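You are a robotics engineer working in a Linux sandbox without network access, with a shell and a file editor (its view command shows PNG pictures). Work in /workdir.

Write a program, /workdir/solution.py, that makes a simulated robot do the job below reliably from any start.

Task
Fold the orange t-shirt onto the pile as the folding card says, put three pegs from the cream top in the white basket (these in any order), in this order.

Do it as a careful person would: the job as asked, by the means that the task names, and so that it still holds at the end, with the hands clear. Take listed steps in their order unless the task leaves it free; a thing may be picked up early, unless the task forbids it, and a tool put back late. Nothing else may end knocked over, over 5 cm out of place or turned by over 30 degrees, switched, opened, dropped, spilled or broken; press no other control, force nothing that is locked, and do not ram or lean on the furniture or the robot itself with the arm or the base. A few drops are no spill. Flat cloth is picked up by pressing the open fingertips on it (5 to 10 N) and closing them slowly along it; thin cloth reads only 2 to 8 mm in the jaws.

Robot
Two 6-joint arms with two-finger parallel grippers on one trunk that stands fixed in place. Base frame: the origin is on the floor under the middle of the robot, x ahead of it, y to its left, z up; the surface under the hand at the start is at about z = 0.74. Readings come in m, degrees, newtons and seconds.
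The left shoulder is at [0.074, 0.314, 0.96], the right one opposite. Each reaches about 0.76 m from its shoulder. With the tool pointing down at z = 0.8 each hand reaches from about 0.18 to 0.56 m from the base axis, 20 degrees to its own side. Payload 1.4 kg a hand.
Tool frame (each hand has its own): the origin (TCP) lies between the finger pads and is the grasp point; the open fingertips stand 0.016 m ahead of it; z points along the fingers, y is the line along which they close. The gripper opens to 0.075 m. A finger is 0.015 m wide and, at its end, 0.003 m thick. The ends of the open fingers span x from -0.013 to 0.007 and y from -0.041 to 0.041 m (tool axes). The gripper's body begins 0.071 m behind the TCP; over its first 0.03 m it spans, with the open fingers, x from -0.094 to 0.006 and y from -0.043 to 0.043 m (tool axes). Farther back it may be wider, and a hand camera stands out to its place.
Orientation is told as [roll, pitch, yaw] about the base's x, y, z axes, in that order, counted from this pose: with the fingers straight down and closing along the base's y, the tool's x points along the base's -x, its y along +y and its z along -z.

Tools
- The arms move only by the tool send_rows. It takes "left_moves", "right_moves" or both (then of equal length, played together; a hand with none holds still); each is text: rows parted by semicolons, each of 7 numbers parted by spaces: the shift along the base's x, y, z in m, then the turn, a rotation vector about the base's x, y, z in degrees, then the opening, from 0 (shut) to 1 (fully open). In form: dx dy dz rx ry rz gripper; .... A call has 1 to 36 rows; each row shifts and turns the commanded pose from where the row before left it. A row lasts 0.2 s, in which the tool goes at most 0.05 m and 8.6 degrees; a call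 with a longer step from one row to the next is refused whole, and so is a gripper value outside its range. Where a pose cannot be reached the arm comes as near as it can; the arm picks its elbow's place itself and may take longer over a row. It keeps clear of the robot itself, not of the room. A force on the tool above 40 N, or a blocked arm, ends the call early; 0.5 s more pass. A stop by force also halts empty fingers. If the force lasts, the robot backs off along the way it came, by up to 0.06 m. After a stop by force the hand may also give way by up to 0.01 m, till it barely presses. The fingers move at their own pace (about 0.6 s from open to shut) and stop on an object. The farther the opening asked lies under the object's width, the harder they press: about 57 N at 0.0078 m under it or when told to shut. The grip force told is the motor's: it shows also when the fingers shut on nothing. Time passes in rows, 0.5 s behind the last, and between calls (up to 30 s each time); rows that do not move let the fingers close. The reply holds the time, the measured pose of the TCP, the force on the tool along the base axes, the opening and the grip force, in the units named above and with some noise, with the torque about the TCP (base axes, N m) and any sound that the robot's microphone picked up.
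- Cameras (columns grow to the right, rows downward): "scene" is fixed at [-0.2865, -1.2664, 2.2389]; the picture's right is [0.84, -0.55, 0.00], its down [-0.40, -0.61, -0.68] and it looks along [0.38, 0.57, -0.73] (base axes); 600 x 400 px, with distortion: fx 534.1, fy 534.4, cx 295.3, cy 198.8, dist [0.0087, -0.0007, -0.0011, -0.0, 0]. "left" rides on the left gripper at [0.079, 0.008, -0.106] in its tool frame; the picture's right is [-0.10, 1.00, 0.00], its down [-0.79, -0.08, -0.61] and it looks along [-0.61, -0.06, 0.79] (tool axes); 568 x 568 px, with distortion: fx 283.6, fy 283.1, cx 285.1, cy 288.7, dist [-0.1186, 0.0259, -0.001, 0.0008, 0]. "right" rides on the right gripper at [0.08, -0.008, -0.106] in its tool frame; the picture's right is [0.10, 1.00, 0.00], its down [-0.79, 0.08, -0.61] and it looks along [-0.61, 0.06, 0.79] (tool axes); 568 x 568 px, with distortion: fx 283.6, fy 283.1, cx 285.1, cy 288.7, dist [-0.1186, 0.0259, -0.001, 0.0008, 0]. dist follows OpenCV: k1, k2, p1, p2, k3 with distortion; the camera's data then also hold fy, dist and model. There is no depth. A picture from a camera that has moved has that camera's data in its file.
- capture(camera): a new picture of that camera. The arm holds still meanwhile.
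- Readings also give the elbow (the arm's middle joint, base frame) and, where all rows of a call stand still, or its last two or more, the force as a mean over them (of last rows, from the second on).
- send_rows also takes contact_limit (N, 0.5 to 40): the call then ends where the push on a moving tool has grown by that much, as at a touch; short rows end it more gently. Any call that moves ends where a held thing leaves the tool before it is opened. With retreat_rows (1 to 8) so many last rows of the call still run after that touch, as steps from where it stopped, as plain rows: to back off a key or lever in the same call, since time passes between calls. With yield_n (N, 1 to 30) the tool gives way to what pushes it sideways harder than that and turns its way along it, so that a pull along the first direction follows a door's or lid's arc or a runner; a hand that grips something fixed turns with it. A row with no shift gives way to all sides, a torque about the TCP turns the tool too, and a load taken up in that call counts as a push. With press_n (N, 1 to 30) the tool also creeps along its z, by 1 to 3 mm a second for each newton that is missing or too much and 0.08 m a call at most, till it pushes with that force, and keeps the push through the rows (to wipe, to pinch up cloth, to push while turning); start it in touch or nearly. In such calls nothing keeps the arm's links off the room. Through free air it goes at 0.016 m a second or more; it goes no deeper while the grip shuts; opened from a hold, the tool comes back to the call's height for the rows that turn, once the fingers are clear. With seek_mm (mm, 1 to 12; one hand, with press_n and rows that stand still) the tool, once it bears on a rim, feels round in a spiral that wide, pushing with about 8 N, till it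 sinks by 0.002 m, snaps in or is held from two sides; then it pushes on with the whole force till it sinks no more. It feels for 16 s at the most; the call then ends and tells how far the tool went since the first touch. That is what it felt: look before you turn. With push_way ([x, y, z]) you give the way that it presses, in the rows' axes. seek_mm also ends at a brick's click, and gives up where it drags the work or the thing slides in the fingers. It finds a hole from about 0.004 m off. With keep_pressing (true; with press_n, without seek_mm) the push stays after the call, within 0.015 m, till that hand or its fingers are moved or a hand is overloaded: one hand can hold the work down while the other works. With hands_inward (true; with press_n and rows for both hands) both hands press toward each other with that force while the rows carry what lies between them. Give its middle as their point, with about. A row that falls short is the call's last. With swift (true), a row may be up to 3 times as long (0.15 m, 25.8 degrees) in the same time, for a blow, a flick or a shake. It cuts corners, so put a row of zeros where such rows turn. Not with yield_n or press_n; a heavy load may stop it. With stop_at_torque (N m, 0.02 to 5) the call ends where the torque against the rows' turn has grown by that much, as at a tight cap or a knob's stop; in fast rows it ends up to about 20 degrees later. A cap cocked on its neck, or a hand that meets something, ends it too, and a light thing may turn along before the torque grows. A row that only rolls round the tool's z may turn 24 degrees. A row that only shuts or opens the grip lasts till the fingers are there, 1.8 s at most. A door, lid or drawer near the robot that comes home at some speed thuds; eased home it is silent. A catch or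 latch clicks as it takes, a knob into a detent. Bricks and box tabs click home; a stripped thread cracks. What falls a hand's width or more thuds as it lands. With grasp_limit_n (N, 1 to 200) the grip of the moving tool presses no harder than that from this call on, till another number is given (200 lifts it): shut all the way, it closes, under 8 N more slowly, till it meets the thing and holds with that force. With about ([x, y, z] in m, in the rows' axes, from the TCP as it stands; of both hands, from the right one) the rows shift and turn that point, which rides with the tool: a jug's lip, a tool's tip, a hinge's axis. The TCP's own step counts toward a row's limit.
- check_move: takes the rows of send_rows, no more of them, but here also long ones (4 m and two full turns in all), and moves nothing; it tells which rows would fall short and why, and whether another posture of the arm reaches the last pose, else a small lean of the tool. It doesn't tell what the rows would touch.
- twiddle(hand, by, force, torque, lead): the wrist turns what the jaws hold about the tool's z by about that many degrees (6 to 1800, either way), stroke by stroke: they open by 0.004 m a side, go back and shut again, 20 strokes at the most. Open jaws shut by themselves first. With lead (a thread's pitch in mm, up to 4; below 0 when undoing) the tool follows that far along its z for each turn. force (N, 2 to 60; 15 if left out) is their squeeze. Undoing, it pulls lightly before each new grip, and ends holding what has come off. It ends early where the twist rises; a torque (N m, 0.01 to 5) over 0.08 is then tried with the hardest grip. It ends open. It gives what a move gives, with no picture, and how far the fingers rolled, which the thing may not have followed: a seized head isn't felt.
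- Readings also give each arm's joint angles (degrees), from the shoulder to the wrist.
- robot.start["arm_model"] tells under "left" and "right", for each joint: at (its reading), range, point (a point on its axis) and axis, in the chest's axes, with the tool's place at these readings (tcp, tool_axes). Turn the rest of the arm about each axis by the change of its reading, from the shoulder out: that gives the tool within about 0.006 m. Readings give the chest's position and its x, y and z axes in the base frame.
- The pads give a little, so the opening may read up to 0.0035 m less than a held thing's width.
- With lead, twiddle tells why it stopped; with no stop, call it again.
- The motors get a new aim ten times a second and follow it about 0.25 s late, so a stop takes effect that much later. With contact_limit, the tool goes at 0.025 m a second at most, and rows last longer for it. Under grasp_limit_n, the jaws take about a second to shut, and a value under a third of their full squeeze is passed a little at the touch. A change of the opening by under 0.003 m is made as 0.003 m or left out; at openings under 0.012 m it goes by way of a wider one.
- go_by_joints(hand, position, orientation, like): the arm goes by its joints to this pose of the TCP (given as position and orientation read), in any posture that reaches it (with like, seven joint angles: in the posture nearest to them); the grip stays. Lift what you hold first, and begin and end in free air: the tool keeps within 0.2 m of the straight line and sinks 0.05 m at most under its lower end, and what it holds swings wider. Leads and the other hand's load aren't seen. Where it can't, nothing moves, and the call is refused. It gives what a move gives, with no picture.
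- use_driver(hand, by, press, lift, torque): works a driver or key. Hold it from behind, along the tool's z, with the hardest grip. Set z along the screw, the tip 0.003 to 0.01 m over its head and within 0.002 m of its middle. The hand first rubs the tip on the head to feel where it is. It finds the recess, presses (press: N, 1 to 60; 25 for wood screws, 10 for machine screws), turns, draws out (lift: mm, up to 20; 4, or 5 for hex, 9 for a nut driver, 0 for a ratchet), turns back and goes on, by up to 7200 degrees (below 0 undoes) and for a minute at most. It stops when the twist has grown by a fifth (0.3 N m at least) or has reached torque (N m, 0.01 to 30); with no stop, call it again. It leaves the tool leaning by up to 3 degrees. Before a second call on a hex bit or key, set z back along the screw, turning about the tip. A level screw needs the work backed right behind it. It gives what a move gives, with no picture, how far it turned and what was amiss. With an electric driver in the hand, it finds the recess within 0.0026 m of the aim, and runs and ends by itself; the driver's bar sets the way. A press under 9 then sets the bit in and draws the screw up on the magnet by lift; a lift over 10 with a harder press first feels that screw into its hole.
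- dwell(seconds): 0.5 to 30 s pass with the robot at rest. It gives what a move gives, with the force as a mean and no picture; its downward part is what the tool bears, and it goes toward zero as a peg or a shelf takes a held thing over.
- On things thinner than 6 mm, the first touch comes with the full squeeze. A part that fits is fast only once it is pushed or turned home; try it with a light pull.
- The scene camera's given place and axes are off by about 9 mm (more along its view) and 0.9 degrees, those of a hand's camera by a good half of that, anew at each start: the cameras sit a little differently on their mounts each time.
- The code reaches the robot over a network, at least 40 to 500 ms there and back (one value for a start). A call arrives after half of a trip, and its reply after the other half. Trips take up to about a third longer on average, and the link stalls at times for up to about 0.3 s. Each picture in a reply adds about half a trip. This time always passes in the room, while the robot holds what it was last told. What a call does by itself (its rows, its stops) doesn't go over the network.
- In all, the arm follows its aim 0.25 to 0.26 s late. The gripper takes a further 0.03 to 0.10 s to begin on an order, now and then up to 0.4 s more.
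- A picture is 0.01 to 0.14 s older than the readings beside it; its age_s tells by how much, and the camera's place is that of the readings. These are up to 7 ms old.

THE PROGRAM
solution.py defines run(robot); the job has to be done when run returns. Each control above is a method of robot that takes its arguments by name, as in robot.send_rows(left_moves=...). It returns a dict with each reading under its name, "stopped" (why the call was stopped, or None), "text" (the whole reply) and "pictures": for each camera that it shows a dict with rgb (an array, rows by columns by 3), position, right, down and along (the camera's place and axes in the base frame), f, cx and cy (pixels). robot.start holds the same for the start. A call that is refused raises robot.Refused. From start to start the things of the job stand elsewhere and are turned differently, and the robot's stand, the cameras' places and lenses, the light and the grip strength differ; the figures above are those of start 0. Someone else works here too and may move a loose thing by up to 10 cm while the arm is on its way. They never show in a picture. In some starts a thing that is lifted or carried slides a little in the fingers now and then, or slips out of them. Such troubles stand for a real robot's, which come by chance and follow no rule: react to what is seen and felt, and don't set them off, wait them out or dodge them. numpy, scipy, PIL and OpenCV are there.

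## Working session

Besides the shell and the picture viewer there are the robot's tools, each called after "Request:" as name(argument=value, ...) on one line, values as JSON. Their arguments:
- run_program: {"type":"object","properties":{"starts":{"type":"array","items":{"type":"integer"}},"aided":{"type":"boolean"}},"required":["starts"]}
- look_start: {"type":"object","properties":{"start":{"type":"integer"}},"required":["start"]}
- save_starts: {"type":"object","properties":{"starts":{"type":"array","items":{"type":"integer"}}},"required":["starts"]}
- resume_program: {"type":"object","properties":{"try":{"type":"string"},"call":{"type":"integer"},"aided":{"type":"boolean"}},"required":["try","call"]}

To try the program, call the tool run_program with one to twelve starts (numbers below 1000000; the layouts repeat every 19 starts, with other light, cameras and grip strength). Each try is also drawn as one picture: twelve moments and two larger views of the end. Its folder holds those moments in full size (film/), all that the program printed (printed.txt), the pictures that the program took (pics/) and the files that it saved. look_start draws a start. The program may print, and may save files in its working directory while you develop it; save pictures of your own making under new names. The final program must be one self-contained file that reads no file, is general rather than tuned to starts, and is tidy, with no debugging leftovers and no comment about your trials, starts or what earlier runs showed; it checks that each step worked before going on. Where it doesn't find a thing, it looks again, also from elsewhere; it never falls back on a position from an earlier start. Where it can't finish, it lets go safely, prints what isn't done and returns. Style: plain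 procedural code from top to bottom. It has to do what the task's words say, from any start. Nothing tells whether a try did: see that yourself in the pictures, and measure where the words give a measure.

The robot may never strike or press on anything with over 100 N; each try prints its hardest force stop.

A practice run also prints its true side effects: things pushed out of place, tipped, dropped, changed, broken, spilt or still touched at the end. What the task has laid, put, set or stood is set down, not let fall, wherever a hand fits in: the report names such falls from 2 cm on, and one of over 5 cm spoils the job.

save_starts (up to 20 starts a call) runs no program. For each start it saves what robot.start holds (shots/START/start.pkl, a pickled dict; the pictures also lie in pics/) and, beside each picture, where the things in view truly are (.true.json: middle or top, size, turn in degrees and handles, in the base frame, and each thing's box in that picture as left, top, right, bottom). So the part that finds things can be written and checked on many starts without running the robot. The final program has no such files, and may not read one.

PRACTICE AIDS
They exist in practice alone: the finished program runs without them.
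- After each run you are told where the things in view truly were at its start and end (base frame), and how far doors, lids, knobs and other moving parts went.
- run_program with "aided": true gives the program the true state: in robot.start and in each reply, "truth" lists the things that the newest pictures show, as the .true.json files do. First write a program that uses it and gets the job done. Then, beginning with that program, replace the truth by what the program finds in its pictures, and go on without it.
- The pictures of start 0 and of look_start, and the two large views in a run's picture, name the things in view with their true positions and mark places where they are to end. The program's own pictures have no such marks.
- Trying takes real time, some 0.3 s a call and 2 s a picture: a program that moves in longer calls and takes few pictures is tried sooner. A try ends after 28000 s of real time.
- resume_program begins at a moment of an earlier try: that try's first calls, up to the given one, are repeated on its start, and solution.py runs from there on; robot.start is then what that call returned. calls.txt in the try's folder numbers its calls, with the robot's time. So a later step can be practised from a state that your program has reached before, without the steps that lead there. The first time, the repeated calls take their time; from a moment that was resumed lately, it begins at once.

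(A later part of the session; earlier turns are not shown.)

View /workdir/v/b.png

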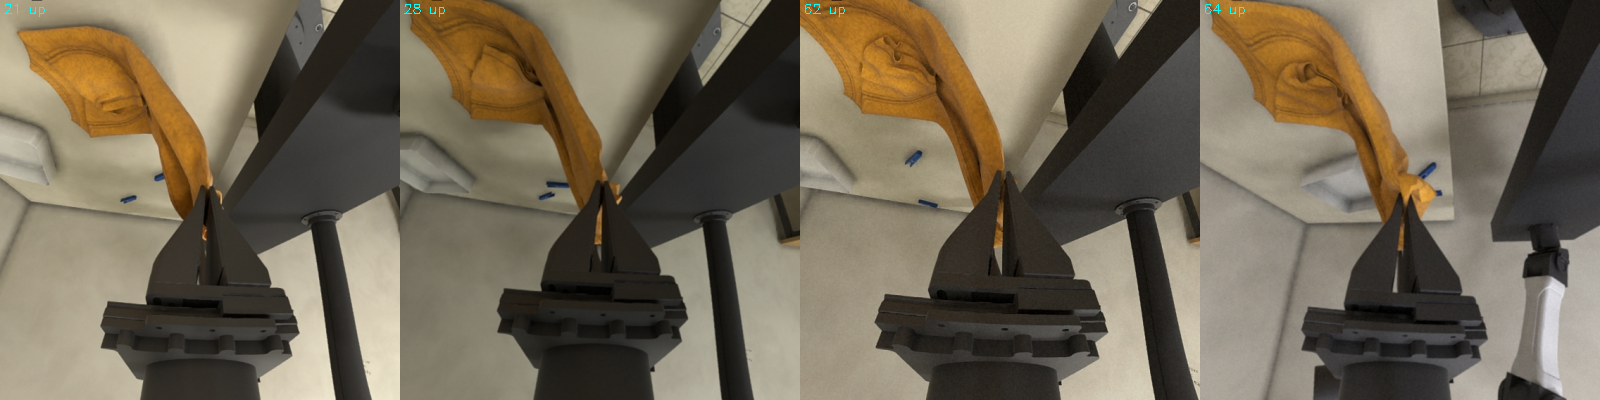

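```bash
cd /workdir && wc -l *.py && cat consts.py && cat core.py
```

```text
    14 b1.py
    19 b2.py
    16 clear.py
   279 cloth.py
    22 consts.py
   552 core.py
    15 crop.py
    21 ctop.py
    98 dev.py
    24 exp.py
    12 fin.py
   180 fold.py
    31 fric.py
   104 half.py
    41 hm.py
    32 kin.py
    35 lay.py
    50 lib0.py
    32 meas.py
    80 mock.py
    13 mont.py
    14 obs.py
    23 p1.py
   243 pegs.py
    16 pp.py
    14 row.py
    85 see.py
    15 sh.py
    28 sheet.py
  1729 solution.py
    27 stiff.py
    17 tb.py
    14 te.py
    19 tips.py
    16 top.py
    10 tr.py
    29 turn.py
    21 tv.py
    16 tv2.py
    23 tw.py
    13 up.py
    56 viz.py
    11 vv.py
   142 xfer.py
    16 zoom.py
  4267 total

MIDDLE = np.array([0.22, 0.0])
HALF_WIDTH = 0.09
HALF_STRIP = np.vstack([[[0.0, 0.085], [0.42, 0.096]], HALF_OUTLINE[5:]])
STRIP = np.vstack([HALF_STRIP, (HALF_STRIP * [1, -1])[-2::-1]])
PACKET = np.array([[0, 0.094], [0.22, 0.094], [0.22, -0.094], [0, -0.094]])
PACKET_MIDDLE = np.array([0.10, 0.0])
PILE = np.array([[-0.1145, 0.0945], [0.1145, 0.0945], [0.1145, -0.0945], [-0.1145, -0.0945]])
PILE_TOP = TABLE + 0.042
STRIP_HEIGHTS = (TABLE + 0.004, TABLE + 0.006)
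PACKET_HEIGHTS = (TABLE + 0.007, TABLE + 0.016)
PILE_HEIGHTS = (TABLE + 0.010, TABLE + 0.032)
PINCH = 0.036
PINCH_FORCE = 7.0
SLIDE_FORCE = 4.5
HEM_GRIP = np.array([0.018, 0.064])
BASKET = np.array([[-0.0975, 0.1075], [0.0975, 0.1075], [0.0975, -0.1075], [-0.0975, -0.1075]])
BASKET_FLOOR = TABLE + 0.004
BASKET_RIM = TABLE + 0.05
PEG = np.array([0.036, 0.0085])
PEG_OPENING = 0.042
VAR = {}
import cv2
import numpy as np
from scipy.spatial.transform import Rotation

HANDS = ("left", "right")
SIDE = {"left": 1.0, "right": -1.0}
TABLE = 0.74
CLOTH = TABLE + 0.002
TIP = 0.016
FULL_OPEN = 0.075
FAST = 0.04
DOWN = np.diag([-1.0, 1.0, -1.0])
UP = np.array([0.0, 0.0, 1.0])
JOINTS = [0, 1, 3, 4, 5, 6]
WRIST_SAG = 0.021
SQUARE_ARM = np.radians([0, 0, 90, 90, 90, 0])
STIFFNESS = np.array([80.0, 80.0, 80.0, 10.0, 10.0, 10.0])
FRICTION = np.radians([0.2, 0.85, 0.6, 0.7, 0.4, 0.8])

# Four corners of the gripper's body and its camera, in the tool's axes, and where each meets the robot's platform.
HAND_CORNERS = np.array([[0, 0.055, -0.071], [0, -0.055, -0.071], [-0.094, 0.055, -0.071], [-0.094, -0.055, -0.071],
                         [0.079, 0, -0.106]])
PLATFORM_FRONT = np.array([0.172, 0.172, 0.172, 0.172, 0.192])
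PLATFORM_TOP = np.array([0.93, 0.93, 0.93, 0.93, 0.885])

# Half the outline of the flat t-shirt: u from the hem to the collar, v from its middle line.
HALF_OUTLINE = np.array([[0.0, 0.1665], [0.261, 0.1651], [0.2446, 0.2013], [0.3407, 0.2561], [0.3974, 0.1521],
                         [0.4312, 0.066], [0.4423, 0.0527], [0.4308, 0.032], [0.4266, 0.0]])
OUTLINE = np.vstack([HALF_OUTLINE, (HALF_OUTLINE * [1, -1])[-2::-1]])


class Trouble(Exception):
    """A step could not be done."""


# ---------------------------------------------------------------- geometry

def turn(vector):
    return cv2.Rodrigues(np.asarray(vector, float))[0]


def turn_vector(matrix):
    return Rotation.from_matrix(matrix).as_rotvec()


def unit(vector):
    return np.asarray(vector, float) / max(np.linalg.norm(vector), 1e-9)


def heading(angle):
    return np.array([np.cos(angle), np.sin(angle)])


def bearing(vector):
    return np.arctan2(vector[1], vector[0])


def wrap(angle, period=2 * np.pi):
    return (angle + period / 2) % period - period / 2


def at(xy, z):
    return np.array([xy[0], xy[1], z])


def to_world(frame, points):
    """frame is (x, y, angle) on the table."""
    c, s = heading(frame[2])
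    return np.asarray(points, float) @ np.array([[c, s], [-s, c]]) + frame[:2]


def to_frame(frame, points):
    c, s = heading(frame[2])
    return (np.asarray(points, float)[..., :2] - frame[:2]) @ np.array([[c, -s], [s, c]])


def tool_axes(yaw, lean=0.0, roll=0.0):
    """Fingers down, turned by yaw, their tips swung ahead by lean and to the left by roll."""
    return turn([0, 0, yaw]) @ turn([roll, 0, 0]) @ turn([0, -lean, 0]) @ DOWN


# ---------------------------------------------------------------- the arms

def forward(arm, q):
    """TCP, tool axes, and the joints' points and axes at the joint angles q."""
    axes, shift, points, directions = np.eye(3), np.zeros(3), [], []
    for point, axis, angle in zip(arm["points"], arm["axes"], q - arm["at"]):
        points.append(axes @ point + shift)
        directions.append(axes @ axis)
        axes = axes @ turn(axis * angle)
        shift = points[-1] - axes @ point
    return axes @ arm["tcp"] + shift, axes @ arm["tool"], np.array(points), np.array(directions)


def true_forward(arm, q):
    """As forward, from the joints' readings, with the calibrated offsets, the wrist's sag and the arm's true stand."""
    q = q + arm["offsets"]
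    q[3] -= WRIST_SAG * np.sin(np.sum((q - SQUARE_ARM)[1:4]))
    tcp, tool, points, directions = forward(arm, q)
    tilt, foot = turn(arm["stand"][:3]), arm["points"][0]
    shift = foot - tilt @ foot + arm["stand"][3:]
    return tilt @ tcp + shift, tilt @ tool, points @ tilt.T + shift, directions @ tilt.T


def inverse(arm, tip, axes):
    """Joint readings that truly put the fingertips there, and how much room they leave (below 0: out of reach)."""
    tcp, tool, points, directions = arm["square"]
    untilt = turn(-arm["stand"][:3])
    tip, axes = points[0] + untilt @ (tip - arm["stand"][3:] - points[0]), untilt @ axes
    wrist0 = at(points[5], points[4][2])
    wrist = tip - TIP * axes[:, 2] - axes @ tool.T @ (tcp - wrist0)
    swing = bearing(wrist - points[0])
    m = turn([0, 0, -swing]) @ axes @ tool.T
    pitch, side, roll = np.arctan2(m[0, 2], m[2, 2]), -np.arcsin(np.clip(m[1, 2], -1, 1)), np.arctan2(m[1, 0], m[1, 1])
    link = points[3][2] - wrist0[2]
    out = np.linalg.norm((wrist - points[0])[:2]) + link * np.sin(pitch) - (points[1][0] - points[0][0])
    rise = wrist[2] + link * np.cos(pitch) - points[1][2]
    upper, fore = points[2] - points[1], points[3] - points[2]
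    a, b, span = np.linalg.norm(upper), np.linalg.norm(fore), np.hypot(out, rise)
    bend = np.arccos(np.clip((span ** 2 - a * a - b * b) / (2 * a * b), -1, 1))
    shoulder = np.arctan2(out, rise) - np.arctan2(b * np.sin(bend), a + b * np.cos(bend))
    elbow = bend - np.arctan2(fore[0], fore[2])
    change = np.array([swing * directions[0][2], shoulder, elbow, pitch + WRIST_SAG * np.sin(pitch) - shoulder - elbow,
                       side * directions[4][0], roll * directions[5][2]])
    q = SQUARE_ARM + change - arm["offsets"]
    room = min(np.min(q - arm["range"][:, 0]), np.min(arm["range"][:, 1] - q), 2.8 * (a + b - span))
    return q, room


def make_arm(start, hand):
    model, chest = start["arm_model"][hand], np.array(start["chest position"])
    arm = {"at": np.radians(model["at"])[JOINTS], "range": np.radians(model["range"])[JOINTS],
           "points": np.array(model["point"])[JOINTS] + chest,
           "axes": np.array([unit(model["axis"][j]) for j in JOINTS]), "tcp": np.array(model["tcp"]) + chest,
           "tool": Rotation.from_matrix(np.array(model["tool_axes"]).T).as_matrix(),
           "offsets": np.zeros(6), "mount": np.zeros(6), "stand": np.zeros(6), "astray": False,
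           "grip": min(1.0, start[hand + "_width"] / FULL_OPEN)}
    arm["square"] = forward(arm, SQUARE_ARM)
    arm["base"] = arm["points"][0][:2]
    take_reading(arm, start, hand)
    return arm


def take_reading(arm, reply, hand):
    """Makes the measured pose the commanded one."""
    arm.update(command=read_pose(reply, hand), aim=read_joints(reply, hand), drag=np.zeros(6), trim=np.zeros(3))


def read_pose(reply, hand):
    axes = Rotation.from_euler("xyz", reply[hand + "_orientation"], degrees=True).as_matrix() @ DOWN
    return np.array(reply[hand + "_position"]), axes


def read_joints(reply, hand):
    return np.radians(reply[hand + "_joint angles"])[JOINTS]


def true_pose(job, hand):
    """Where the fingertips and the tool's axes truly are."""
    tcp, axes = true_forward(job[hand], read_joints(job["reply"], hand))[:2]
    return tcp + TIP * axes[:, 2], axes


def body_gap(job, hand, tip, axes):
    """How far the gripper and its camera stay in front of the robot's own platform."""
    tcp, tool = forward(job[hand], inverse(job[hand], tip, axes)[0])[:2]
    points = tcp + HAND_CORNERS @ tool.T
    return np.min(np.maximum(points[:, 0] - PLATFORM_FRONT, points[:, 2] - PLATFORM_TOP))


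def reaches(job, hand, tip, axes, margin=0.04):
    return inverse(job[hand], tip, axes)[1] > margin and body_gap(job, hand, tip, axes) > 0


def command_for(arm, tip, axes, push=0.0):
    """The next pose to command so that the fingertips get there and press down with this force.

    It allows for the joints' springiness and for the friction that holds each joint back.
    """
    q = inverse(arm, tip + arm["trim"], axes)[0]
    tcp, tool, pivots, directions = forward(arm, q)
    q = q - push * np.cross(directions, tcp + TIP * tool[:, 2] - pivots)[:, 2] / STIFFNESS
    arm["drag"], arm["aim"] = np.clip(arm["drag"] + 4 * (q - arm["aim"]), -FRICTION, FRICTION), q
    return forward(arm, q + arm["drag"])[:2]


def row_text(rows):
    return "; ".join(" ".join(f"{value:.5f}" for value in row) for row in rows)


def play(job, paths, **options):
    """Sends a row for each (fingertips, axes, opening[, push]) of each hand's path; tells whether all were run."""
    commands = {hand: [job[hand]["command"] + (job[hand]["grip"],)]
                + [command_for(job[hand], tip, axes, *push) + (grip,) for tip, axes, grip, *push in path]
                for hand, path in paths.items()}
    rows = {hand: [] for hand in paths}
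    for i in range(len(next(iter(paths.values())))):
        steps = {hand: np.r_[c[i + 1][0] - c[i][0], np.degrees(turn_vector(c[i + 1][1] @ c[i][1].T))]
                 for hand, c in commands.items()}
        parts = int(max(max(np.linalg.norm(s[:3]) / 0.049, np.linalg.norm(s[3:]) / 8.5) for s in steps.values())) + 1
        for hand, step in steps.items():
            grips = np.linspace(commands[hand][i][2], commands[hand][i + 1][2], parts + 1)[1:]
            rows[hand] += [np.r_[step / parts, np.clip(grip, 0, 1)] for grip in grips]
    whole = True
    for first in range(0, len(next(iter(rows.values()))), 36):
        reply = job["robot"].send_rows(**{hand + "_moves": row_text(rows[hand][first:first + 36]) for hand in rows},
                                       **options)
        job["reply"] = reply
        astray = "approached as far" in reply["text"]
        whole = not reply["stopped"] and not astray
        if not whole:
            break
    for hand, path in paths.items():
        arm = job[hand]
        arm["command"], arm["grip"], arm["goal"] = commands[hand][-1][:2], path[-1][2], path[-1][:2]
        if not whole:
            take_reading(arm, reply, hand)
            arm["goal"], arm["astray"] = true_pose(job, hand), arm["astray"] or astray
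    return whole


def find_commands(job, hands):
    """After a call that fell short, reckons the commanded poses anew from where the hands rest in free air."""
    for hand in hands:
        arm = job[hand]
        if arm["astray"]:
            say("astray", *miss(job, [hand]))
            arm["aim"], arm["goal"], arm["astray"] = read_joints(job["reply"], hand), true_pose(job, hand), False
            arm["command"] = forward(arm, arm["aim"] + arm["drag"])[:2]


def carry(job, paths):
    """As play, but goes on from where a passing stop has left the hands."""
    for _ in range(3):
        if play(job, paths):
            return True
        if "blocked" in (job["reply"]["stopped"] or ""):
            break
        gaps = sum(np.linalg.norm([pose[0] - job[hand]["goal"][0] for pose in path], axis=1) for hand, path in paths.items())
        paths = {hand: path[int(gaps.argmin()):] for hand, path in paths.items()}
    return False


def shortfall(job, hand):
    return job[hand]["goal"][0] - true_pose(job, hand)[0]


def trim(job, hands, weights=1.0):
    """Adds to the coming commands what the soft joints have fallen short of the goal."""
    for hand in hands:
        job[hand]["trim"] = job[hand]["trim"] + np.clip(shortfall(job, hand) * weights, -0.015, 0.015)


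def between(first, second, share):
    return (first[0] + share * (second[0] - first[0]),
            turn(share * turn_vector(second[1] @ first[1].T)) @ first[1], first[2] + share * (second[2] - first[2]))


def lay_out(job, legs):
    """legs is a list of (speed in m a row, {hand: (fingertips, axes, opening)}); None keeps what was before."""
    hands = [hand for hand in HANDS if any(hand in goals for _, goals in legs)]
    now = {hand: job[hand]["goal"] + (job[hand]["grip"],) for hand in hands}
    paths = {hand: [] for hand in hands}
    for speed, goals in legs:
        then = {hand: tuple(old if new is None else new for old, new in zip(now[hand], goals.get(hand, now[hand])))
                for hand in hands}
        count = 1 + int(max(max(np.linalg.norm(then[hand][0] - now[hand][0]) / speed,
                                np.linalg.norm(turn_vector(then[hand][1] @ now[hand][1].T)) / 0.125) for hand in hands))
        for hand in hands:
            paths[hand] += [between(now[hand], then[hand], (i + 1) / count) for i in range(count)]
        now = then
    return paths


def move(job, *legs):
    paths = lay_out(job, legs)
    for hand in paths:
        job[hand]["trim"] = np.zeros(3)
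    return carry(job, paths)


# ---------------------------------------------------------------- the cameras

def as_view(job, name, picture):
    view = dict(picture, name=name)
    view["given"] = (np.array(picture["position"], float),
                     Rotation.from_matrix(np.array([picture["right"], picture["down"], picture["along"]]).T).as_matrix())
    if name in HANDS:
        tcp, axes = read_pose(job["reply"], name)
        view["q"] = read_joints(job["reply"], name)
        view["on_tool"] = (axes.T @ (view["given"][0] - tcp), axes.T @ view["given"][1])
    view["wobble"] = np.zeros(3)
    place_camera(job, view)
    return view


def place_camera(job, view):
    """Sets the view's true place and axes from the calibration."""
    if view["name"] in HANDS:
        arm = job[view["name"]]
        tcp, tool, points, directions = true_forward(arm, view["q"])
        view["place"] = tcp + tool @ (view["on_tool"][0] + arm["mount"][3:])
        view["axes"] = turn(view["wobble"]) @ tool @ turn(arm["mount"][:3]) @ view["on_tool"][1]
        view["chain"] = (tool, points, directions)
    else:
        view["place"] = view["given"][0] + job["scene_mount"][3:]
        view["axes"] = turn(job["scene_mount"][:3]) @ view["given"][1]


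def look(job, name):
    return as_view(job, name, job["robot"].capture(camera=name)["pictures"][name])


def project(view, points):
    local = (np.asarray(points, float) - view["place"]) @ view["axes"]
    depth = np.maximum(local[..., 2], 1e-3)
    x, y = local[..., 0] / depth, local[..., 1] / depth
    k1, k2, p1, p2, k3 = view.get("dist", np.zeros(5))
    r2 = np.minimum(x * x + y * y, 4.0)
    radial = 1 + r2 * (k1 + r2 * (k2 + r2 * k3))
    pixels = np.stack([view["f"] * (x * radial + 2 * p1 * x * y + p2 * (r2 + 2 * x * x)) + view["cx"],
                       view.get("fy", view["f"]) * (y * radial + p1 * (r2 + 2 * y * y) + 2 * p2 * x * y) + view["cy"]], -1)
    pixels[(local[..., 2] < 0.01) | (r2 >= 4.0)] = -1000
    return pixels


def sight_lines(view, pixels):
    """Directions of these pixels in the camera's own axes."""
    matrix = np.array([[view["f"], 0, view["cx"]], [0, view.get("fy", view["f"]), view["cy"]], [0, 0, 1]])
    flat = cv2.undistortPointsIter(np.asarray(pixels, float).reshape(-1, 1, 2), matrix,
                                   np.array(view.get("dist", np.zeros(5)), float), None, None, (3, 20, 1e-6))[:, 0]
    return np.c_[flat, np.ones(len(flat))]


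def on_level(view, lines, z):
    rays = lines @ view["axes"].T
    return view["place"] + rays * ((z - view["place"][2]) / np.minimum(rays[:, 2], -0.02))[:, None]


def grid(frame, u_range, v_range, cell):
    u, v = np.meshgrid(np.arange(*u_range, cell), np.arange(*v_range, cell), indexing="ij")
    return to_world(frame, np.stack([u, v], -1))


def sample(view, image, points, z):
    """What the image shows at these table points, taken to lie at the height z; 0 outside the picture."""
    pixels = project(view, np.dstack([points, np.full(points.shape[:2], z)])).astype(np.float32)
    return cv2.remap(image, pixels[..., 0], pixels[..., 1], cv2.INTER_LINEAR)


def smooth(view):
    if "smooth" not in view:
        view["smooth"] = cv2.GaussianBlur(view["rgb"].astype(np.float32), (0, 0), 0.7)
    return view["smooth"]


def orange_mask(view):
    r, g, b = np.moveaxis(smooth(view), -1, 0)
    mask = (r - b > 0.40 * (r + b + 12)) & (g > 0.45 * r) & (g < 0.95 * r) & (r > 45)
    return cv2.morphologyEx(mask.astype(np.uint8), cv2.MORPH_OPEN, np.ones((3, 3), np.uint8))


def bare_mask(view):
    """Light, nearly grey pixels: the table top and the like, but not the robot's dark parts."""
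    r, g, b = np.moveaxis(smooth(view), -1, 0)
    return ((np.abs(r - b) < 0.3 * (r + b)) & (g > 0.55 * np.percentile(g[::4, ::4], 85))).astype(np.uint8)


def orange_edges(view, step=3):
    """Sight lines to the places where orange cloth borders on the light table, and to points just outside them."""
    mask, image = orange_mask(view), smooth(view)
    contours = [c[::step, 0] for c in cv2.findContours(mask, cv2.RETR_LIST, cv2.CHAIN_APPROX_NONE)[0] if len(c) > 40]
    pixels = np.vstack(contours + [np.zeros((0, 2), int)])
    pixels = pixels[np.all((pixels > 6) & (pixels < np.array(mask.shape[::-1]) - 7), axis=1)]
    if len(pixels) == 0:
        return np.zeros((0, 3)), np.zeros((0, 3))
    soft = cv2.GaussianBlur(mask.astype(np.float32), (0, 0), 1.5)
    outward = -np.stack([cv2.Sobel(soft, cv2.CV_32F, *d)[pixels[:, 1], pixels[:, 0]] for d in ((1, 0), (0, 1))], 1)
    outward /= np.linalg.norm(outward, axis=1)[:, None] + 1e-9
    across = (pixels[:, None] + outward[:, None] * np.arange(-4, 5.1, 0.5)[None, :, None]).astype(np.float32)
    profile = cv2.remap(image, across[..., 0], across[..., 1], cv2.INTER_LINEAR)
    inside, outside = profile[:, :2].mean(1), profile[:, -2:].mean(1)
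    clear = (outside[:, 1] > 0.75 * inside[:, 1]) & (outside[:, 2] > inside[:, 2] + 25)
    blue = (profile[..., 2] - inside[:, 2:]) / np.maximum(outside[:, 2:] - inside[:, 2:], 1)
    edge = pixels + outward * (0.5 * np.clip(1 - blue, 0, 1).sum(1) - 4.25)[:, None]
    along = outward[:, ::-1] * [1, -1]
    return sight_lines(view, edge)[clear], sight_lines(view, edge + along)[clear]


def edges_on_table(view, low=CLOTH, high=CLOTH):
    """The cloth's edge as points with their outward normals: low where it faces the camera, else high."""
    if "edges" not in view:
        view["edges"] = orange_edges(view)
    points, beside = (on_level(view, lines, low) for lines in view["edges"])
    along = (beside - points)[:, :2]
    normals = along[:, ::-1] * [1, -1] / (np.linalg.norm(along, axis=1)[:, None] + 1e-9)
    facing = (normals * (view["place"] - points)[:, :2]).sum(1) > 0
    return on_level(view, view["edges"][0], np.where(facing, low, high)), normals


def match_outline(frame, outline, points, normals, used=None):
    """For each edge point: its distance outside the nearest side that faces its way, that side's normal, and the gap."""
    corners = to_world(frame, outline)
    sides = np.roll(corners, -1, 0) - corners
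    lengths = np.linalg.norm(sides, axis=1)
    facing = sides[:, ::-1] * [-1, 1] / lengths[:, None]
    offset = points[:, None, :2] - corners
    share = np.clip((offset * sides).sum(-1) / lengths ** 2, 0, 1)
    gap = np.linalg.norm(offset - share[..., None] * sides, axis=-1) + (normals @ facing.T < 0.75)
    if used is not None:
        gap[:, ~used] += 1
    side, each = gap.argmin(1), np.arange(len(points))
    return (offset[each, side] * facing[side]).sum(1), facing[side], gap[each, side]


def rectangle(length, width):
    return np.array([[-1, 1], [1, 1], [1, -1], [-1, -1]]) * [length / 2, width / 2]


def orange_votes(view):
    return orange_mask(view).astype(np.float32) - bare_mask(view)


def find_shape(views, votes_in, outline, angles, z, apart_from=None):
    """The frame in which this outline has most votes for it inside and most against it around, and its score up to 1."""
    cell, origin = 0.008, np.array([-0.2, -1.3, 0.0])
    points = grid(origin, (0, 1.5), (0, 2.4), cell)
    votes = np.clip(sum(sample(view, votes_in(view), points, z) for view in views), -1, 1)
    if apart_from is not None:
        cv2.fillPoly(votes, [np.round((apart_from - origin[:2])[:, ::-1] / cell).astype(np.int32)], -1.0)
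    middle, best = (outline.min(0) + outline.max(0)) / 2, (-np.inf, None)
    for angle in np.radians(angles):
        shape = np.zeros((85, 85), np.float32)
        corners = to_world(np.array([0, 0, angle]), outline - middle) / cell + 42
        cv2.fillPoly(shape, [np.round(corners[:, ::-1]).astype(np.int32)], 1.0)
        rim = cv2.dilate(shape, np.ones((7, 7), np.uint8)) - shape
        score = cv2.matchTemplate(votes, shape - rim, cv2.TM_CCORR) / (shape.sum() + rim.sum())
        i, j = np.unravel_index(score.argmax(), score.shape)
        if score[i, j] > best[0]:
            centre = origin[:2] + (np.array([i, j]) + 42) * cell
            best = (score[i, j], np.r_[centre - middle[0] * heading(angle), angle])
    return best[1], best[0]


def calibrate(job, views, shirt, touches=()):
    """Fits the shirt's frame, the joints' offsets and the cameras' mounts so that all views show the shirt's outline,
    and so that the fingertips lie on it at the touches (hand, joint readings).

    Returns the frame and, for each view, how many edge points agree with it.
    """
    arm_spread = np.r_[np.radians([0.8, 1.2, 1.6, 2.8, 2.3, 1.8]), [0.006] * 3, [0.003] * 3,
                       0.009, 0.007, 0.0001, 0.006, 0.005, 0.004]
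    spread = np.r_[0.05, 0.05, 0.1, [0.016] * 3, [0.012] * 3, arm_spread, arm_spread, [0.003] * 3 * len(views)]
    first = {"left": 9, "right": 27}
    x = np.concatenate([np.zeros(3), job["scene_mount"]] + [job[hand][key] for hand in HANDS for key in ("offsets", "mount", "stand")]
                       + [view["wobble"] for view in views])
    for scale in (40, 40, 30, 30, 20, 20, 14, 10, 7, 5, 3.5, 2.5, 2, 1.5, 1.5):
        normal, pull, agreeing = np.diag(spread ** -2.0), -x / spread ** 2, []
        frame = shirt + x[:3]
        for k, view in enumerate(views):
            place_camera(job, view)
            points, normals = edges_on_table(view)
            error, facing, gap = match_outline(frame, OUTLINE, points, normals)
            rays = points - view["place"]
            distance = np.linalg.norm(rays, axis=1)
            pixel = distance ** 2 / -rays[:, 2] / view["f"]
            push = np.c_[facing, -(facing * rays[:, :2]).sum(1) / rays[:, 2]]
            slope = np.zeros((len(points), len(x)))
            lever = points[:, :2] - frame[:2]
            slope[:, :3] = -np.c_[facing, lever[:, 0] * facing[:, 1] - lever[:, 1] * facing[:, 0]]
            swing = np.cross(rays, push)
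            if view["name"] in HANDS:
                tool, pivots, directions = view["chain"]
                by_joint = (np.cross(points[:, None] - pivots, push[:, None]) * directions).sum(-1)
                i = first[view["name"]]
                slope[:, i:i + 18] = np.c_[by_joint, swing @ tool, push @ tool, np.cross(points - pivots[0], push), push]
                slope[:, 45 + 3 * k:48 + 3 * k] = swing
            else:
                slope[:, 3:9] = np.c_[swing, push]
            near = pixel * (scale if view["name"] in HANDS else max(0.3 * scale, 1.0))
            weight = (distance < 2.5) / (1 + (gap / near) ** 2) ** 2 / (2 * pixel + 1.5 * near) ** 2
            normal += slope.T @ (slope * weight[:, None])
            pull -= slope.T @ (error * weight)
            agreeing.append(int((gap < near).sum()))
        for hand, q in touches:
            tcp, tool, pivots, directions = true_forward(job[hand], q)
            tip, slope = tcp + TIP * tool[:, 2], np.zeros(len(x))
            slope[first[hand]:first[hand] + 18] = np.r_[np.cross(directions, tip - pivots)[:, 2], np.zeros(6),
                                                        np.cross(tip - pivots[0], UP), UP]
            normal += np.outer(slope, slope) / 0.0005 ** 2
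            pull -= slope * (tip[2] - CLOTH) / 0.0005 ** 2
        x += np.linalg.solve(normal, pull)
        job["scene_mount"] = x[3:9].copy()
        for hand, i in first.items():
            job[hand]["offsets"], job[hand]["mount"], job[hand]["stand"] = x[i:i + 18].reshape(3, 6).copy()
        for k, view in enumerate(views):
            view["wobble"] = x[45 + 3 * k:48 + 3 * k].copy()
    for view in views:
        place_camera(job, view)
    for hand in HANDS:
        job[hand]["goal"] = true_pose(job, hand)
    return shirt + x[:3], agreeing


def within_reach(job, hand, tip, axes, most_lean=0.6):
    """The pose leaned away from the arm's base as far as needed, and shifted or turned if that is not enough."""
    outward = at(unit(tip[:2] - job[hand]["base"]), 0)
    for back in (0, 0.01, 0.02, 0.03, 0.045, 0.06, 0.08, 0.11, 0.15, 0.2, 0.3):
        for lean in np.arange(0, most_lean + 1e-6, 0.02):
            place, leaned = tip - back * outward, turn(lean * np.cross(outward, UP)) @ axes
            if inverse(job[hand], place, leaned)[1] > 0.07:
                while body_gap(job, hand, place, leaned) < 0:
                    place = place + [0.002, 0, 0]
                return place, leaned
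    q = np.clip(inverse(job[hand], tip, axes)[0], *(job[hand]["range"] + [0.06, -0.06]).T)
    tcp, axes = true_forward(job[hand], q)[:2]
    return tcp + TIP * axes[:, 2], axes


def travel(job, goals):
    """Swings the hands through free air to (fingertips, axes, opening), each joint turning evenly."""
    ends = {hand: np.array([inverse(job[hand], *pose[:2])[0] for pose in (job[hand]["goal"], goal)])
            for hand, goal in goals.items()}
    count = 2 + int(max(np.max(np.abs(last - first) * [12, 10, 10, 8, 8, 7]) for first, last in ends.values()))
    paths = {}
    for hand, (first, last) in ends.items():
        poses = [true_forward(job[hand], q)[:2] for q in np.linspace(first, last, count)[1:]]
        lowest = min(job[hand]["goal"][0][2], goals[hand][0][2])
        tips = [tcp + TIP * axes[:, 2] for tcp, axes in poses]
        paths[hand] = [within_reach(job, hand, at(tip, max(tip[2], lowest)), axes) + (goals[hand][2],)
                       for tip, (_, axes) in zip(tips, poses)] + [goals[hand]]
        job[hand]["trim"] = np.zeros(3)
    if not carry(job, paths):
        return False
    find_commands(job, goals)
    return True


def visit(job, poses, grip=1.0):
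    """Takes the hands to (fingertips, yaw, lean) and returns their pictures."""
    if move(job, (FAST, {hand: within_reach(job, hand, np.array(tip), tool_axes(yaw, lean)) + (grip,)
                         for hand, (tip, yaw, lean) in poses.items()}), (FAST, {})):
        find_commands(job, poses)
    return [look(job, hand) for hand in poses]


def begin(robot):
    job = {"robot": robot, "reply": robot.start, "scene_mount": np.zeros(6), "tried": []}
    for hand in HANDS:
        job[hand] = make_arm(robot.start, hand)
        job[hand]["goal"] = true_pose(job, hand)
    return job
```

```bash
cd /workdir && cat cloth.py
```

```text
# ---------------------------------------------------------------- handling cloth

def level_pinch(job, hand, xy, yaw, end):
    """Tool axes that close along a level line across yaw, leaning about that line as little as the reach allows.

    The wrist has to keep this yaw as far as the place end. Returns the lean and the axes, or None.
    """
    out, out_at_end = bearing(xy - job[hand]["base"]), bearing(end - job[hand]["base"])
    ways = [way for way in sorted((yaw, yaw + np.pi), key=lambda angle: abs(wrap(angle - out)))
            if abs(wrap(way - out_at_end)) < 1.85]
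    for lean in np.arange(0, 0.73, 0.04):
        for way in ways:
            axes = tool_axes(way, lean * np.sign(np.cos(way - out)))
            if reaches(job, hand, at(xy, CLOTH), axes, 0.07) and reaches(job, hand, at(xy, CLOTH + 0.04), axes):
                return lean, axes
    return None


def lift_off(job, hands, height=0.04, grip=None):
    move(job, (0.03, {hand: within_reach(job, hand, job[hand]["goal"][0] + height * UP, job[hand]["goal"][1]) + (grip,)
                      for hand in hands}))


def rolled(axes, inward, roll):
    """The tool's axes with the outer finger lowered, so that it reaches the table beside the cloth."""
    return turn(roll * np.cross(at(inward, 0), UP)) @ axes


def lowest_corner(axes, opening=0.0):
    """How far the lowest corner of the fingertips lies under their middle."""
    return max(0.011 * axes[2, 0], -0.007 * axes[2, 0]) + abs(axes[2, 1]) * opening / 2


def touch_down(job, places, force, floor=CLOTH, clearance=0.04):
    """Presses the fingertips down; places gives each hand (middle between the fingers, axes, opening in m)."""
    tips = {hand: at(xy, floor + lowest_corner(axes)) for hand, (xy, axes, _) in places.items()}
    move(job, (FAST, {hand: within_reach(job, hand, tips[hand] + clearance * UP, axes) + (opening / FULL_OPEN,)
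                      for hand, (_, axes, opening) in places.items()}),
         (0.018, {hand: (tips[hand] + 0.018 * UP, axes, None) for hand, (_, axes, _) in places.items()}))
    say("above", *miss(job, places))
    trim(job, places)
    play(job, {hand: [(tips[hand] + z * UP, axes, opening / FULL_OPEN, share * force)
                      for z, share in ((0.011, 0), (0.005, 0), (0, 0.15), (0, 0.55), (0, 1))]
               for hand, (_, axes, opening) in places.items()})
    say("down", *miss(job, places))


def shut(job, hands, force):
    job["reply"] = job["robot"].send_rows(**{hand + "_moves": "0 0 0 0 0 0 0" for hand in hands}, grasp_limit_n=force)
    for hand in hands:
        job[hand]["grip"] = 0.0
        if job["reply"]["stopped"]:
            take_reading(job[hand], job["reply"], hand)
            job[hand]["goal"] = true_pose(job, hand)


def holding(job, hands, least=0.0008):
    return all(job["reply"][hand + "_width"] > least for hand in hands)


def pinch(job, least, grasp, floor=CLOTH, clearance=0.04):
    """Pinches up cloth till the jaws read as wide as least asks of each hand; grasp(hand, attempt) gives a place to press.

    A closing hand slides toward the finger that bears the load, so the other finger is set lower for the next attempt.
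    """
    places, tilts, empty = {}, {hand: np.zeros(3) for hand in least}, list(least)
    for attempt in range(5):
        for hand in empty:
            xy, axes, opening = grasp(hand, attempt)
            places[hand] = (xy, turn(tilts[hand]) @ axes, opening)
        touch_down(job, {hand: places[hand] for hand in empty}, PINCH_FORCE, floor, clearance)
        before = {hand: true_pose(job, hand)[0] for hand in empty}
        shut(job, empty, 50)
        slack = [hand for hand in empty if job["reply"][hand + "_gripper_force"] < 25]
        if slack:
            shut(job, slack, 200)
        say("pinched", [job["reply"][hand + "_width"] for hand in empty], [job["reply"][hand + "_gripper_force"] for hand in empty], *miss(job, empty))
        empty = [hand for hand in empty if not holding(job, [hand], max(0.0012, least[hand] * (1 - 0.12 * attempt)))]
        if not empty:
            return places
        for hand in empty:
            line = places[hand][1][:, 1]
            tilts[hand] += np.clip(5 * (true_pose(job, hand)[0] - before[hand]) @ line, -0.06, 0.06) * np.cross(line, UP)
        play(job, {hand: [job[hand]["goal"] + (share * places[hand][2] / FULL_OPEN, 2.0) for share in (0.4, 0.8, 1.2)]
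                   for hand in empty})
        lift_off(job, empty, clearance)
    raise Trouble("the fingers do not get hold of the cloth")


def let_go(job, hands, onward, opening=0.3):
    """Opens the fingers a little and strokes the cloth that they held out flat."""
    here = {hand: job[hand]["goal"] for hand in hands}
    steps = ((0.001, 0.001), (0.003, 0.001), (0.005, 0.0), (0.015, 0.0), (0.028, 0.001), (0.04, 0.005), (0.048, 0.018),
             (0.048, 0.045))
    carry(job, {hand: [within_reach(job, hand, here[hand][0] + at(d * onward, z), here[hand][1], 0.4) + (opening,)
                       for d, z in steps] for hand in hands})


def feel_down(job, hand, tip, axes, grip, beyond=0.012):
    """Lowers the hand to this pose, or so much beyond it, and stops where it meets something."""
    move(job, (0.025, {hand: (tip + 0.026 * UP, axes, grip)}))
    trim(job, [hand])
    play(job, {hand: [(tip + 0.02 * UP, axes, grip)]})
    for _ in range(3):
        heights = np.arange(min(true_pose(job, hand)[0][2], tip[2] + 0.02) - 0.003, tip[2] - beyond, -0.003)
        whole = len(heights) == 0 or play(job, {hand: [(at(tip, z), axes, grip) for z in heights]}, contact_limit=6)
        say("felt", whole, (true_pose(job, hand)[0] - tip) * 1000)
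        if whole or true_pose(job, hand)[0][2] < tip[2] + 0.011:
            break


def put_down(job, hand, floor):
    """Lowers what the hand may still hold toward this level, opens the fingers and rises."""
    tip, axes = job[hand]["goal"]
    if job[hand]["grip"] == 0 and holding(job, [hand]):
        heights = np.arange(tip[2] - 0.005, floor, -0.005)
        play(job, {hand: [within_reach(job, hand, at(tip, z), axes) + (0.0,) for z in np.r_[tip[2], heights]]}, contact_limit=8)
    play(job, {hand: [job[hand]["goal"] + (0.5,)] * 3})
    lift_off(job, [hand], max(0.0, TABLE + 0.12 - job[hand]["goal"][0][2]))


def frame_at(middle, angle, own_middle=MIDDLE):
    return np.r_[middle - own_middle[0] * heading(angle), angle]


def frames_between(first, last, own_middle=MIDDLE, lead=lambda share: share):
    """Frames that take the cloth's middle from one to the other while it turns evenly."""
    swing = wrap(last[2] - first[2])
    a, b = to_world(first, own_middle), to_world(last, own_middle)
    count = int(np.linalg.norm(b - a) / 0.02 + abs(swing) / 0.12) + 2
    return [frame_at(a + lead(share) * (b - a), first[2] + share * swing, own_middle) for share in np.linspace(0, 1, count)]


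def slide(job, holds, frames, floor=CLOTH + 0.001, opening=0.008, clearance=0.04):
    """Presses on the cloth and slides it through the frames; holds gives each hand its spot, first yaw and lean."""
    def place(hand, frame, spot):
        _, yaw, lean = holds[hand]
        axes = turn([-SIDE[hand] * lean, 0, 0]) @ tool_axes(yaw + frame[2] - frames[0][2])
        return within_reach(job, hand, at(to_world(frame, spot), floor), axes, 0.8)

    first = {hand: place(hand, frames[0], holds[hand][0]) for hand in holds}
    touch_down(job, {hand: (tip[:2], axes, opening) for hand, (tip, axes) in first.items()}, SLIDE_FORCE, floor, clearance)
    paths = {hand: [place(hand, frame, to_frame(frames[0], first[hand][0])) + (opening / FULL_OPEN, SLIDE_FORCE)
                    for frame in frames[1:]] for hand in holds}
    carry(job, paths)
    say("slid", *miss(job, holds))
    if max(np.linalg.norm(shortfall(job, hand)[:2]) for hand in holds) > 0.006:
        trim(job, holds, np.array([1, 1, 0]))
        play(job, {hand: path[-1:] for hand, path in paths.items()})
        say("slid", *miss(job, holds))
    for hand in holds:
        job[hand]["goal"] = true_pose(job, hand)
    lift_off(job, holds, clearance)


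# ---------------------------------------------------------------- measuring cloth

def track(views, frame, outline, sides=None, heights=(CLOTH, CLOTH)):
    """Fits the frame so that the views show these sides of the outline; also returns how many edge points agree."""
    seen = []
    for view in views:
        points, normals = edges_on_table(view, *heights)
        rays = points - view["place"]
        seen.append((points, normals, rays, (rays ** 2).sum(1) / -rays[:, 2] / view["f"]))
    prior = np.r_[0.04, 0.04, 0.15, [0.004] * 3 * len(views)] ** -2.0
    x = np.zeros(len(prior))
    for near in (0.04, 0.03, 0.02, 0.02, 0.012, 0.008, 0.005, 0.003, 0.002):
        normal, pull, agreeing = np.diag(prior), -x * prior, 0
        for k, (points, normals, rays, pixel) in enumerate(seen):
            error, facing, gap = match_outline(frame + x[:3], outline, points, normals, sides)
            lever = points[:, :2] - frame[:2] - x[:2]
            slope = np.zeros((len(points), len(x)))
            slope[:, :3] = -np.c_[facing, lever[:, 0] * facing[:, 1] - lever[:, 1] * facing[:, 0]]
            slope[:, 3 + 3 * k:6 + 3 * k] = np.cross(rays, np.c_[facing, -(facing * rays[:, :2]).sum(1) / rays[:, 2]])
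            error = error + slope[:, 3:] @ x[3:]
            weight = 1 / (1 + (gap / (near + 2 * pixel)) ** 2) ** 2 / (4 * pixel + 1.5 * near) ** 2
            normal += slope.T @ (slope * weight[:, None])
            pull -= slope.T @ (error * weight)
            agreeing += int((gap < near + 2 * pixel).sum())
        x += np.linalg.solve(normal, pull)
    return frame + x[:3], agreeing


def find_near(job, views, frame, outline, z):
    """The frame, turned by no more than 45 degrees from this one, where the views show this outline off the pile."""
    angles = np.degrees(frame[2]) + np.arange(-45, 46, 5)
    found, seen = find_shape(views, orange_votes, outline, angles, z, to_world(job["pile"], PILE))
    say("near", seen, (found - frame) * 1000)
    if seen < 0.4:
        raise Trouble("the t-shirt does not lie as it should")
    return found


def overview(job, xy):
    """Pictures of this place from both hands."""
    views = visit(job, {hand: ([max(xy[0] - 0.03, 0.26), xy[1] + SIDE[hand] * 0.13, 0.96], 0.0, 0.04) for hand in HANDS})
    keep(*views)
    return views


def look_at(job, hand, xy, yaw=None, height=0.34):
    """A picture that shows this place clear of the fingers, from about so high over the table."""
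    yaw = bearing(xy - job[hand]["base"]) if yaw is None else yaw
    for lean in np.arange(0, 1.2, 0.04):
        high = height * min(1.0, 1.25 - 0.8 * lean)
        axes = tool_axes(yaw, lean)
        tip = at(xy - high * np.tan(min(lean + 0.22, 1.0)) * heading(yaw), TABLE + high) + axes @ [-0.08, 0, 0.106 + TIP]
        if reaches(job, hand, tip, axes, 0.08):
            break
    tip, axes = within_reach(job, hand, at(tip, max(tip[2], TABLE + 0.1)), axes)
    travel(job, {hand: (tip, axes, 1.0)})
    view = look(job, hand)
    keep(view)
    return view


def clip_outline(outline, side, limit):
    """The outline with what lies beyond v = side * limit folded away."""
    points = []
    for a, b in zip(outline, np.roll(outline, -1, 0)):
        da, db = side * a[1] - limit, side * b[1] - limit
        if da <= 0:
            points.append(a)
        if da * db < 0:
            points.append(a + (b - a) * da / (da - db))
    return np.array(points)


def sides_within(outline, side, limit):
    return np.minimum(side * outline[:, 1], side * np.roll(outline, -1, 0)[:, 1]) < limit - 1e-6


def fold_line(views, frame, side, length=0.42, heights=STRIP_HEIGHTS):
    """How far from the frame's middle line the folded edge on this side lies, as a function of u."""
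    found = []
    for view in views:
        points, normals = edges_on_table(view, *heights)
        uv = to_frame(frame, points) * [1, side]
        found.append(uv[(side * normals @ heading(frame[2] + np.pi / 2) > 0.85) & (uv[:, 0] > 0.02)
                        & (uv[:, 0] < length - 0.02) & (np.abs(uv[:, 1] - HALF_WIDTH) < 0.045)])
    u, v = np.vstack(found).T
    if len(u) < 15:
        raise Trouble("a folded edge is not to be seen")
    line = np.array([0.0, np.median(v)])
    for near in (0.03, 0.015, 0.008, 0.005):
        line = np.polyfit(u, v, 1, w=1 / (1 + ((v - np.polyval(line, u)) / near) ** 2))
    return np.poly1d(line)


def filled(outline):
    """Points all over a shape, no more than about 3 cm apart."""
    rim = np.vstack([np.linspace(a, b, int(np.linalg.norm(b - a) / 0.03) + 2)[:-1]
                     for a, b in zip(outline, np.roll(outline, -1, 0))])
    middle = rim.mean(0)
    return np.vstack([middle + share * (rim - middle) for share in (1.0, 0.8, 0.55, 0.3)])


def clearance(things, points):
    """The least distance from these points to the things, each a frame with its half length and half width."""
    gaps = [np.abs(to_frame(frame, points)) - half for frame, half in things]
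    return min([np.min(np.linalg.norm(np.maximum(gap, 0), axis=1) + np.minimum(gap.max(1), 0)) for gap in gaps] + [1.0])


def crowding(job, things, points):
    """0 where these points lie on the table and well off the things, and growing quickly where they do not."""
    return 30 * (max(0.0, 0.02 - clearance(things, points)) + max(0.0, job["edge"] + 0.005 - points[:, 0].min()))


def strain(job, poses):
    """How far the hands have to lean and fall short for these poses."""
    worst = 0.0
    for hand, (tip, axes) in poses.items():
        place, leaned = within_reach(job, hand, tip, axes, 0.7)
        if inverse(job[hand], place, leaned)[1] < 0.07:
            return np.inf
        worst = max(worst, np.linalg.norm(turn_vector(leaned @ axes.T)) + 40 * np.linalg.norm(place - tip))
    return worst
```

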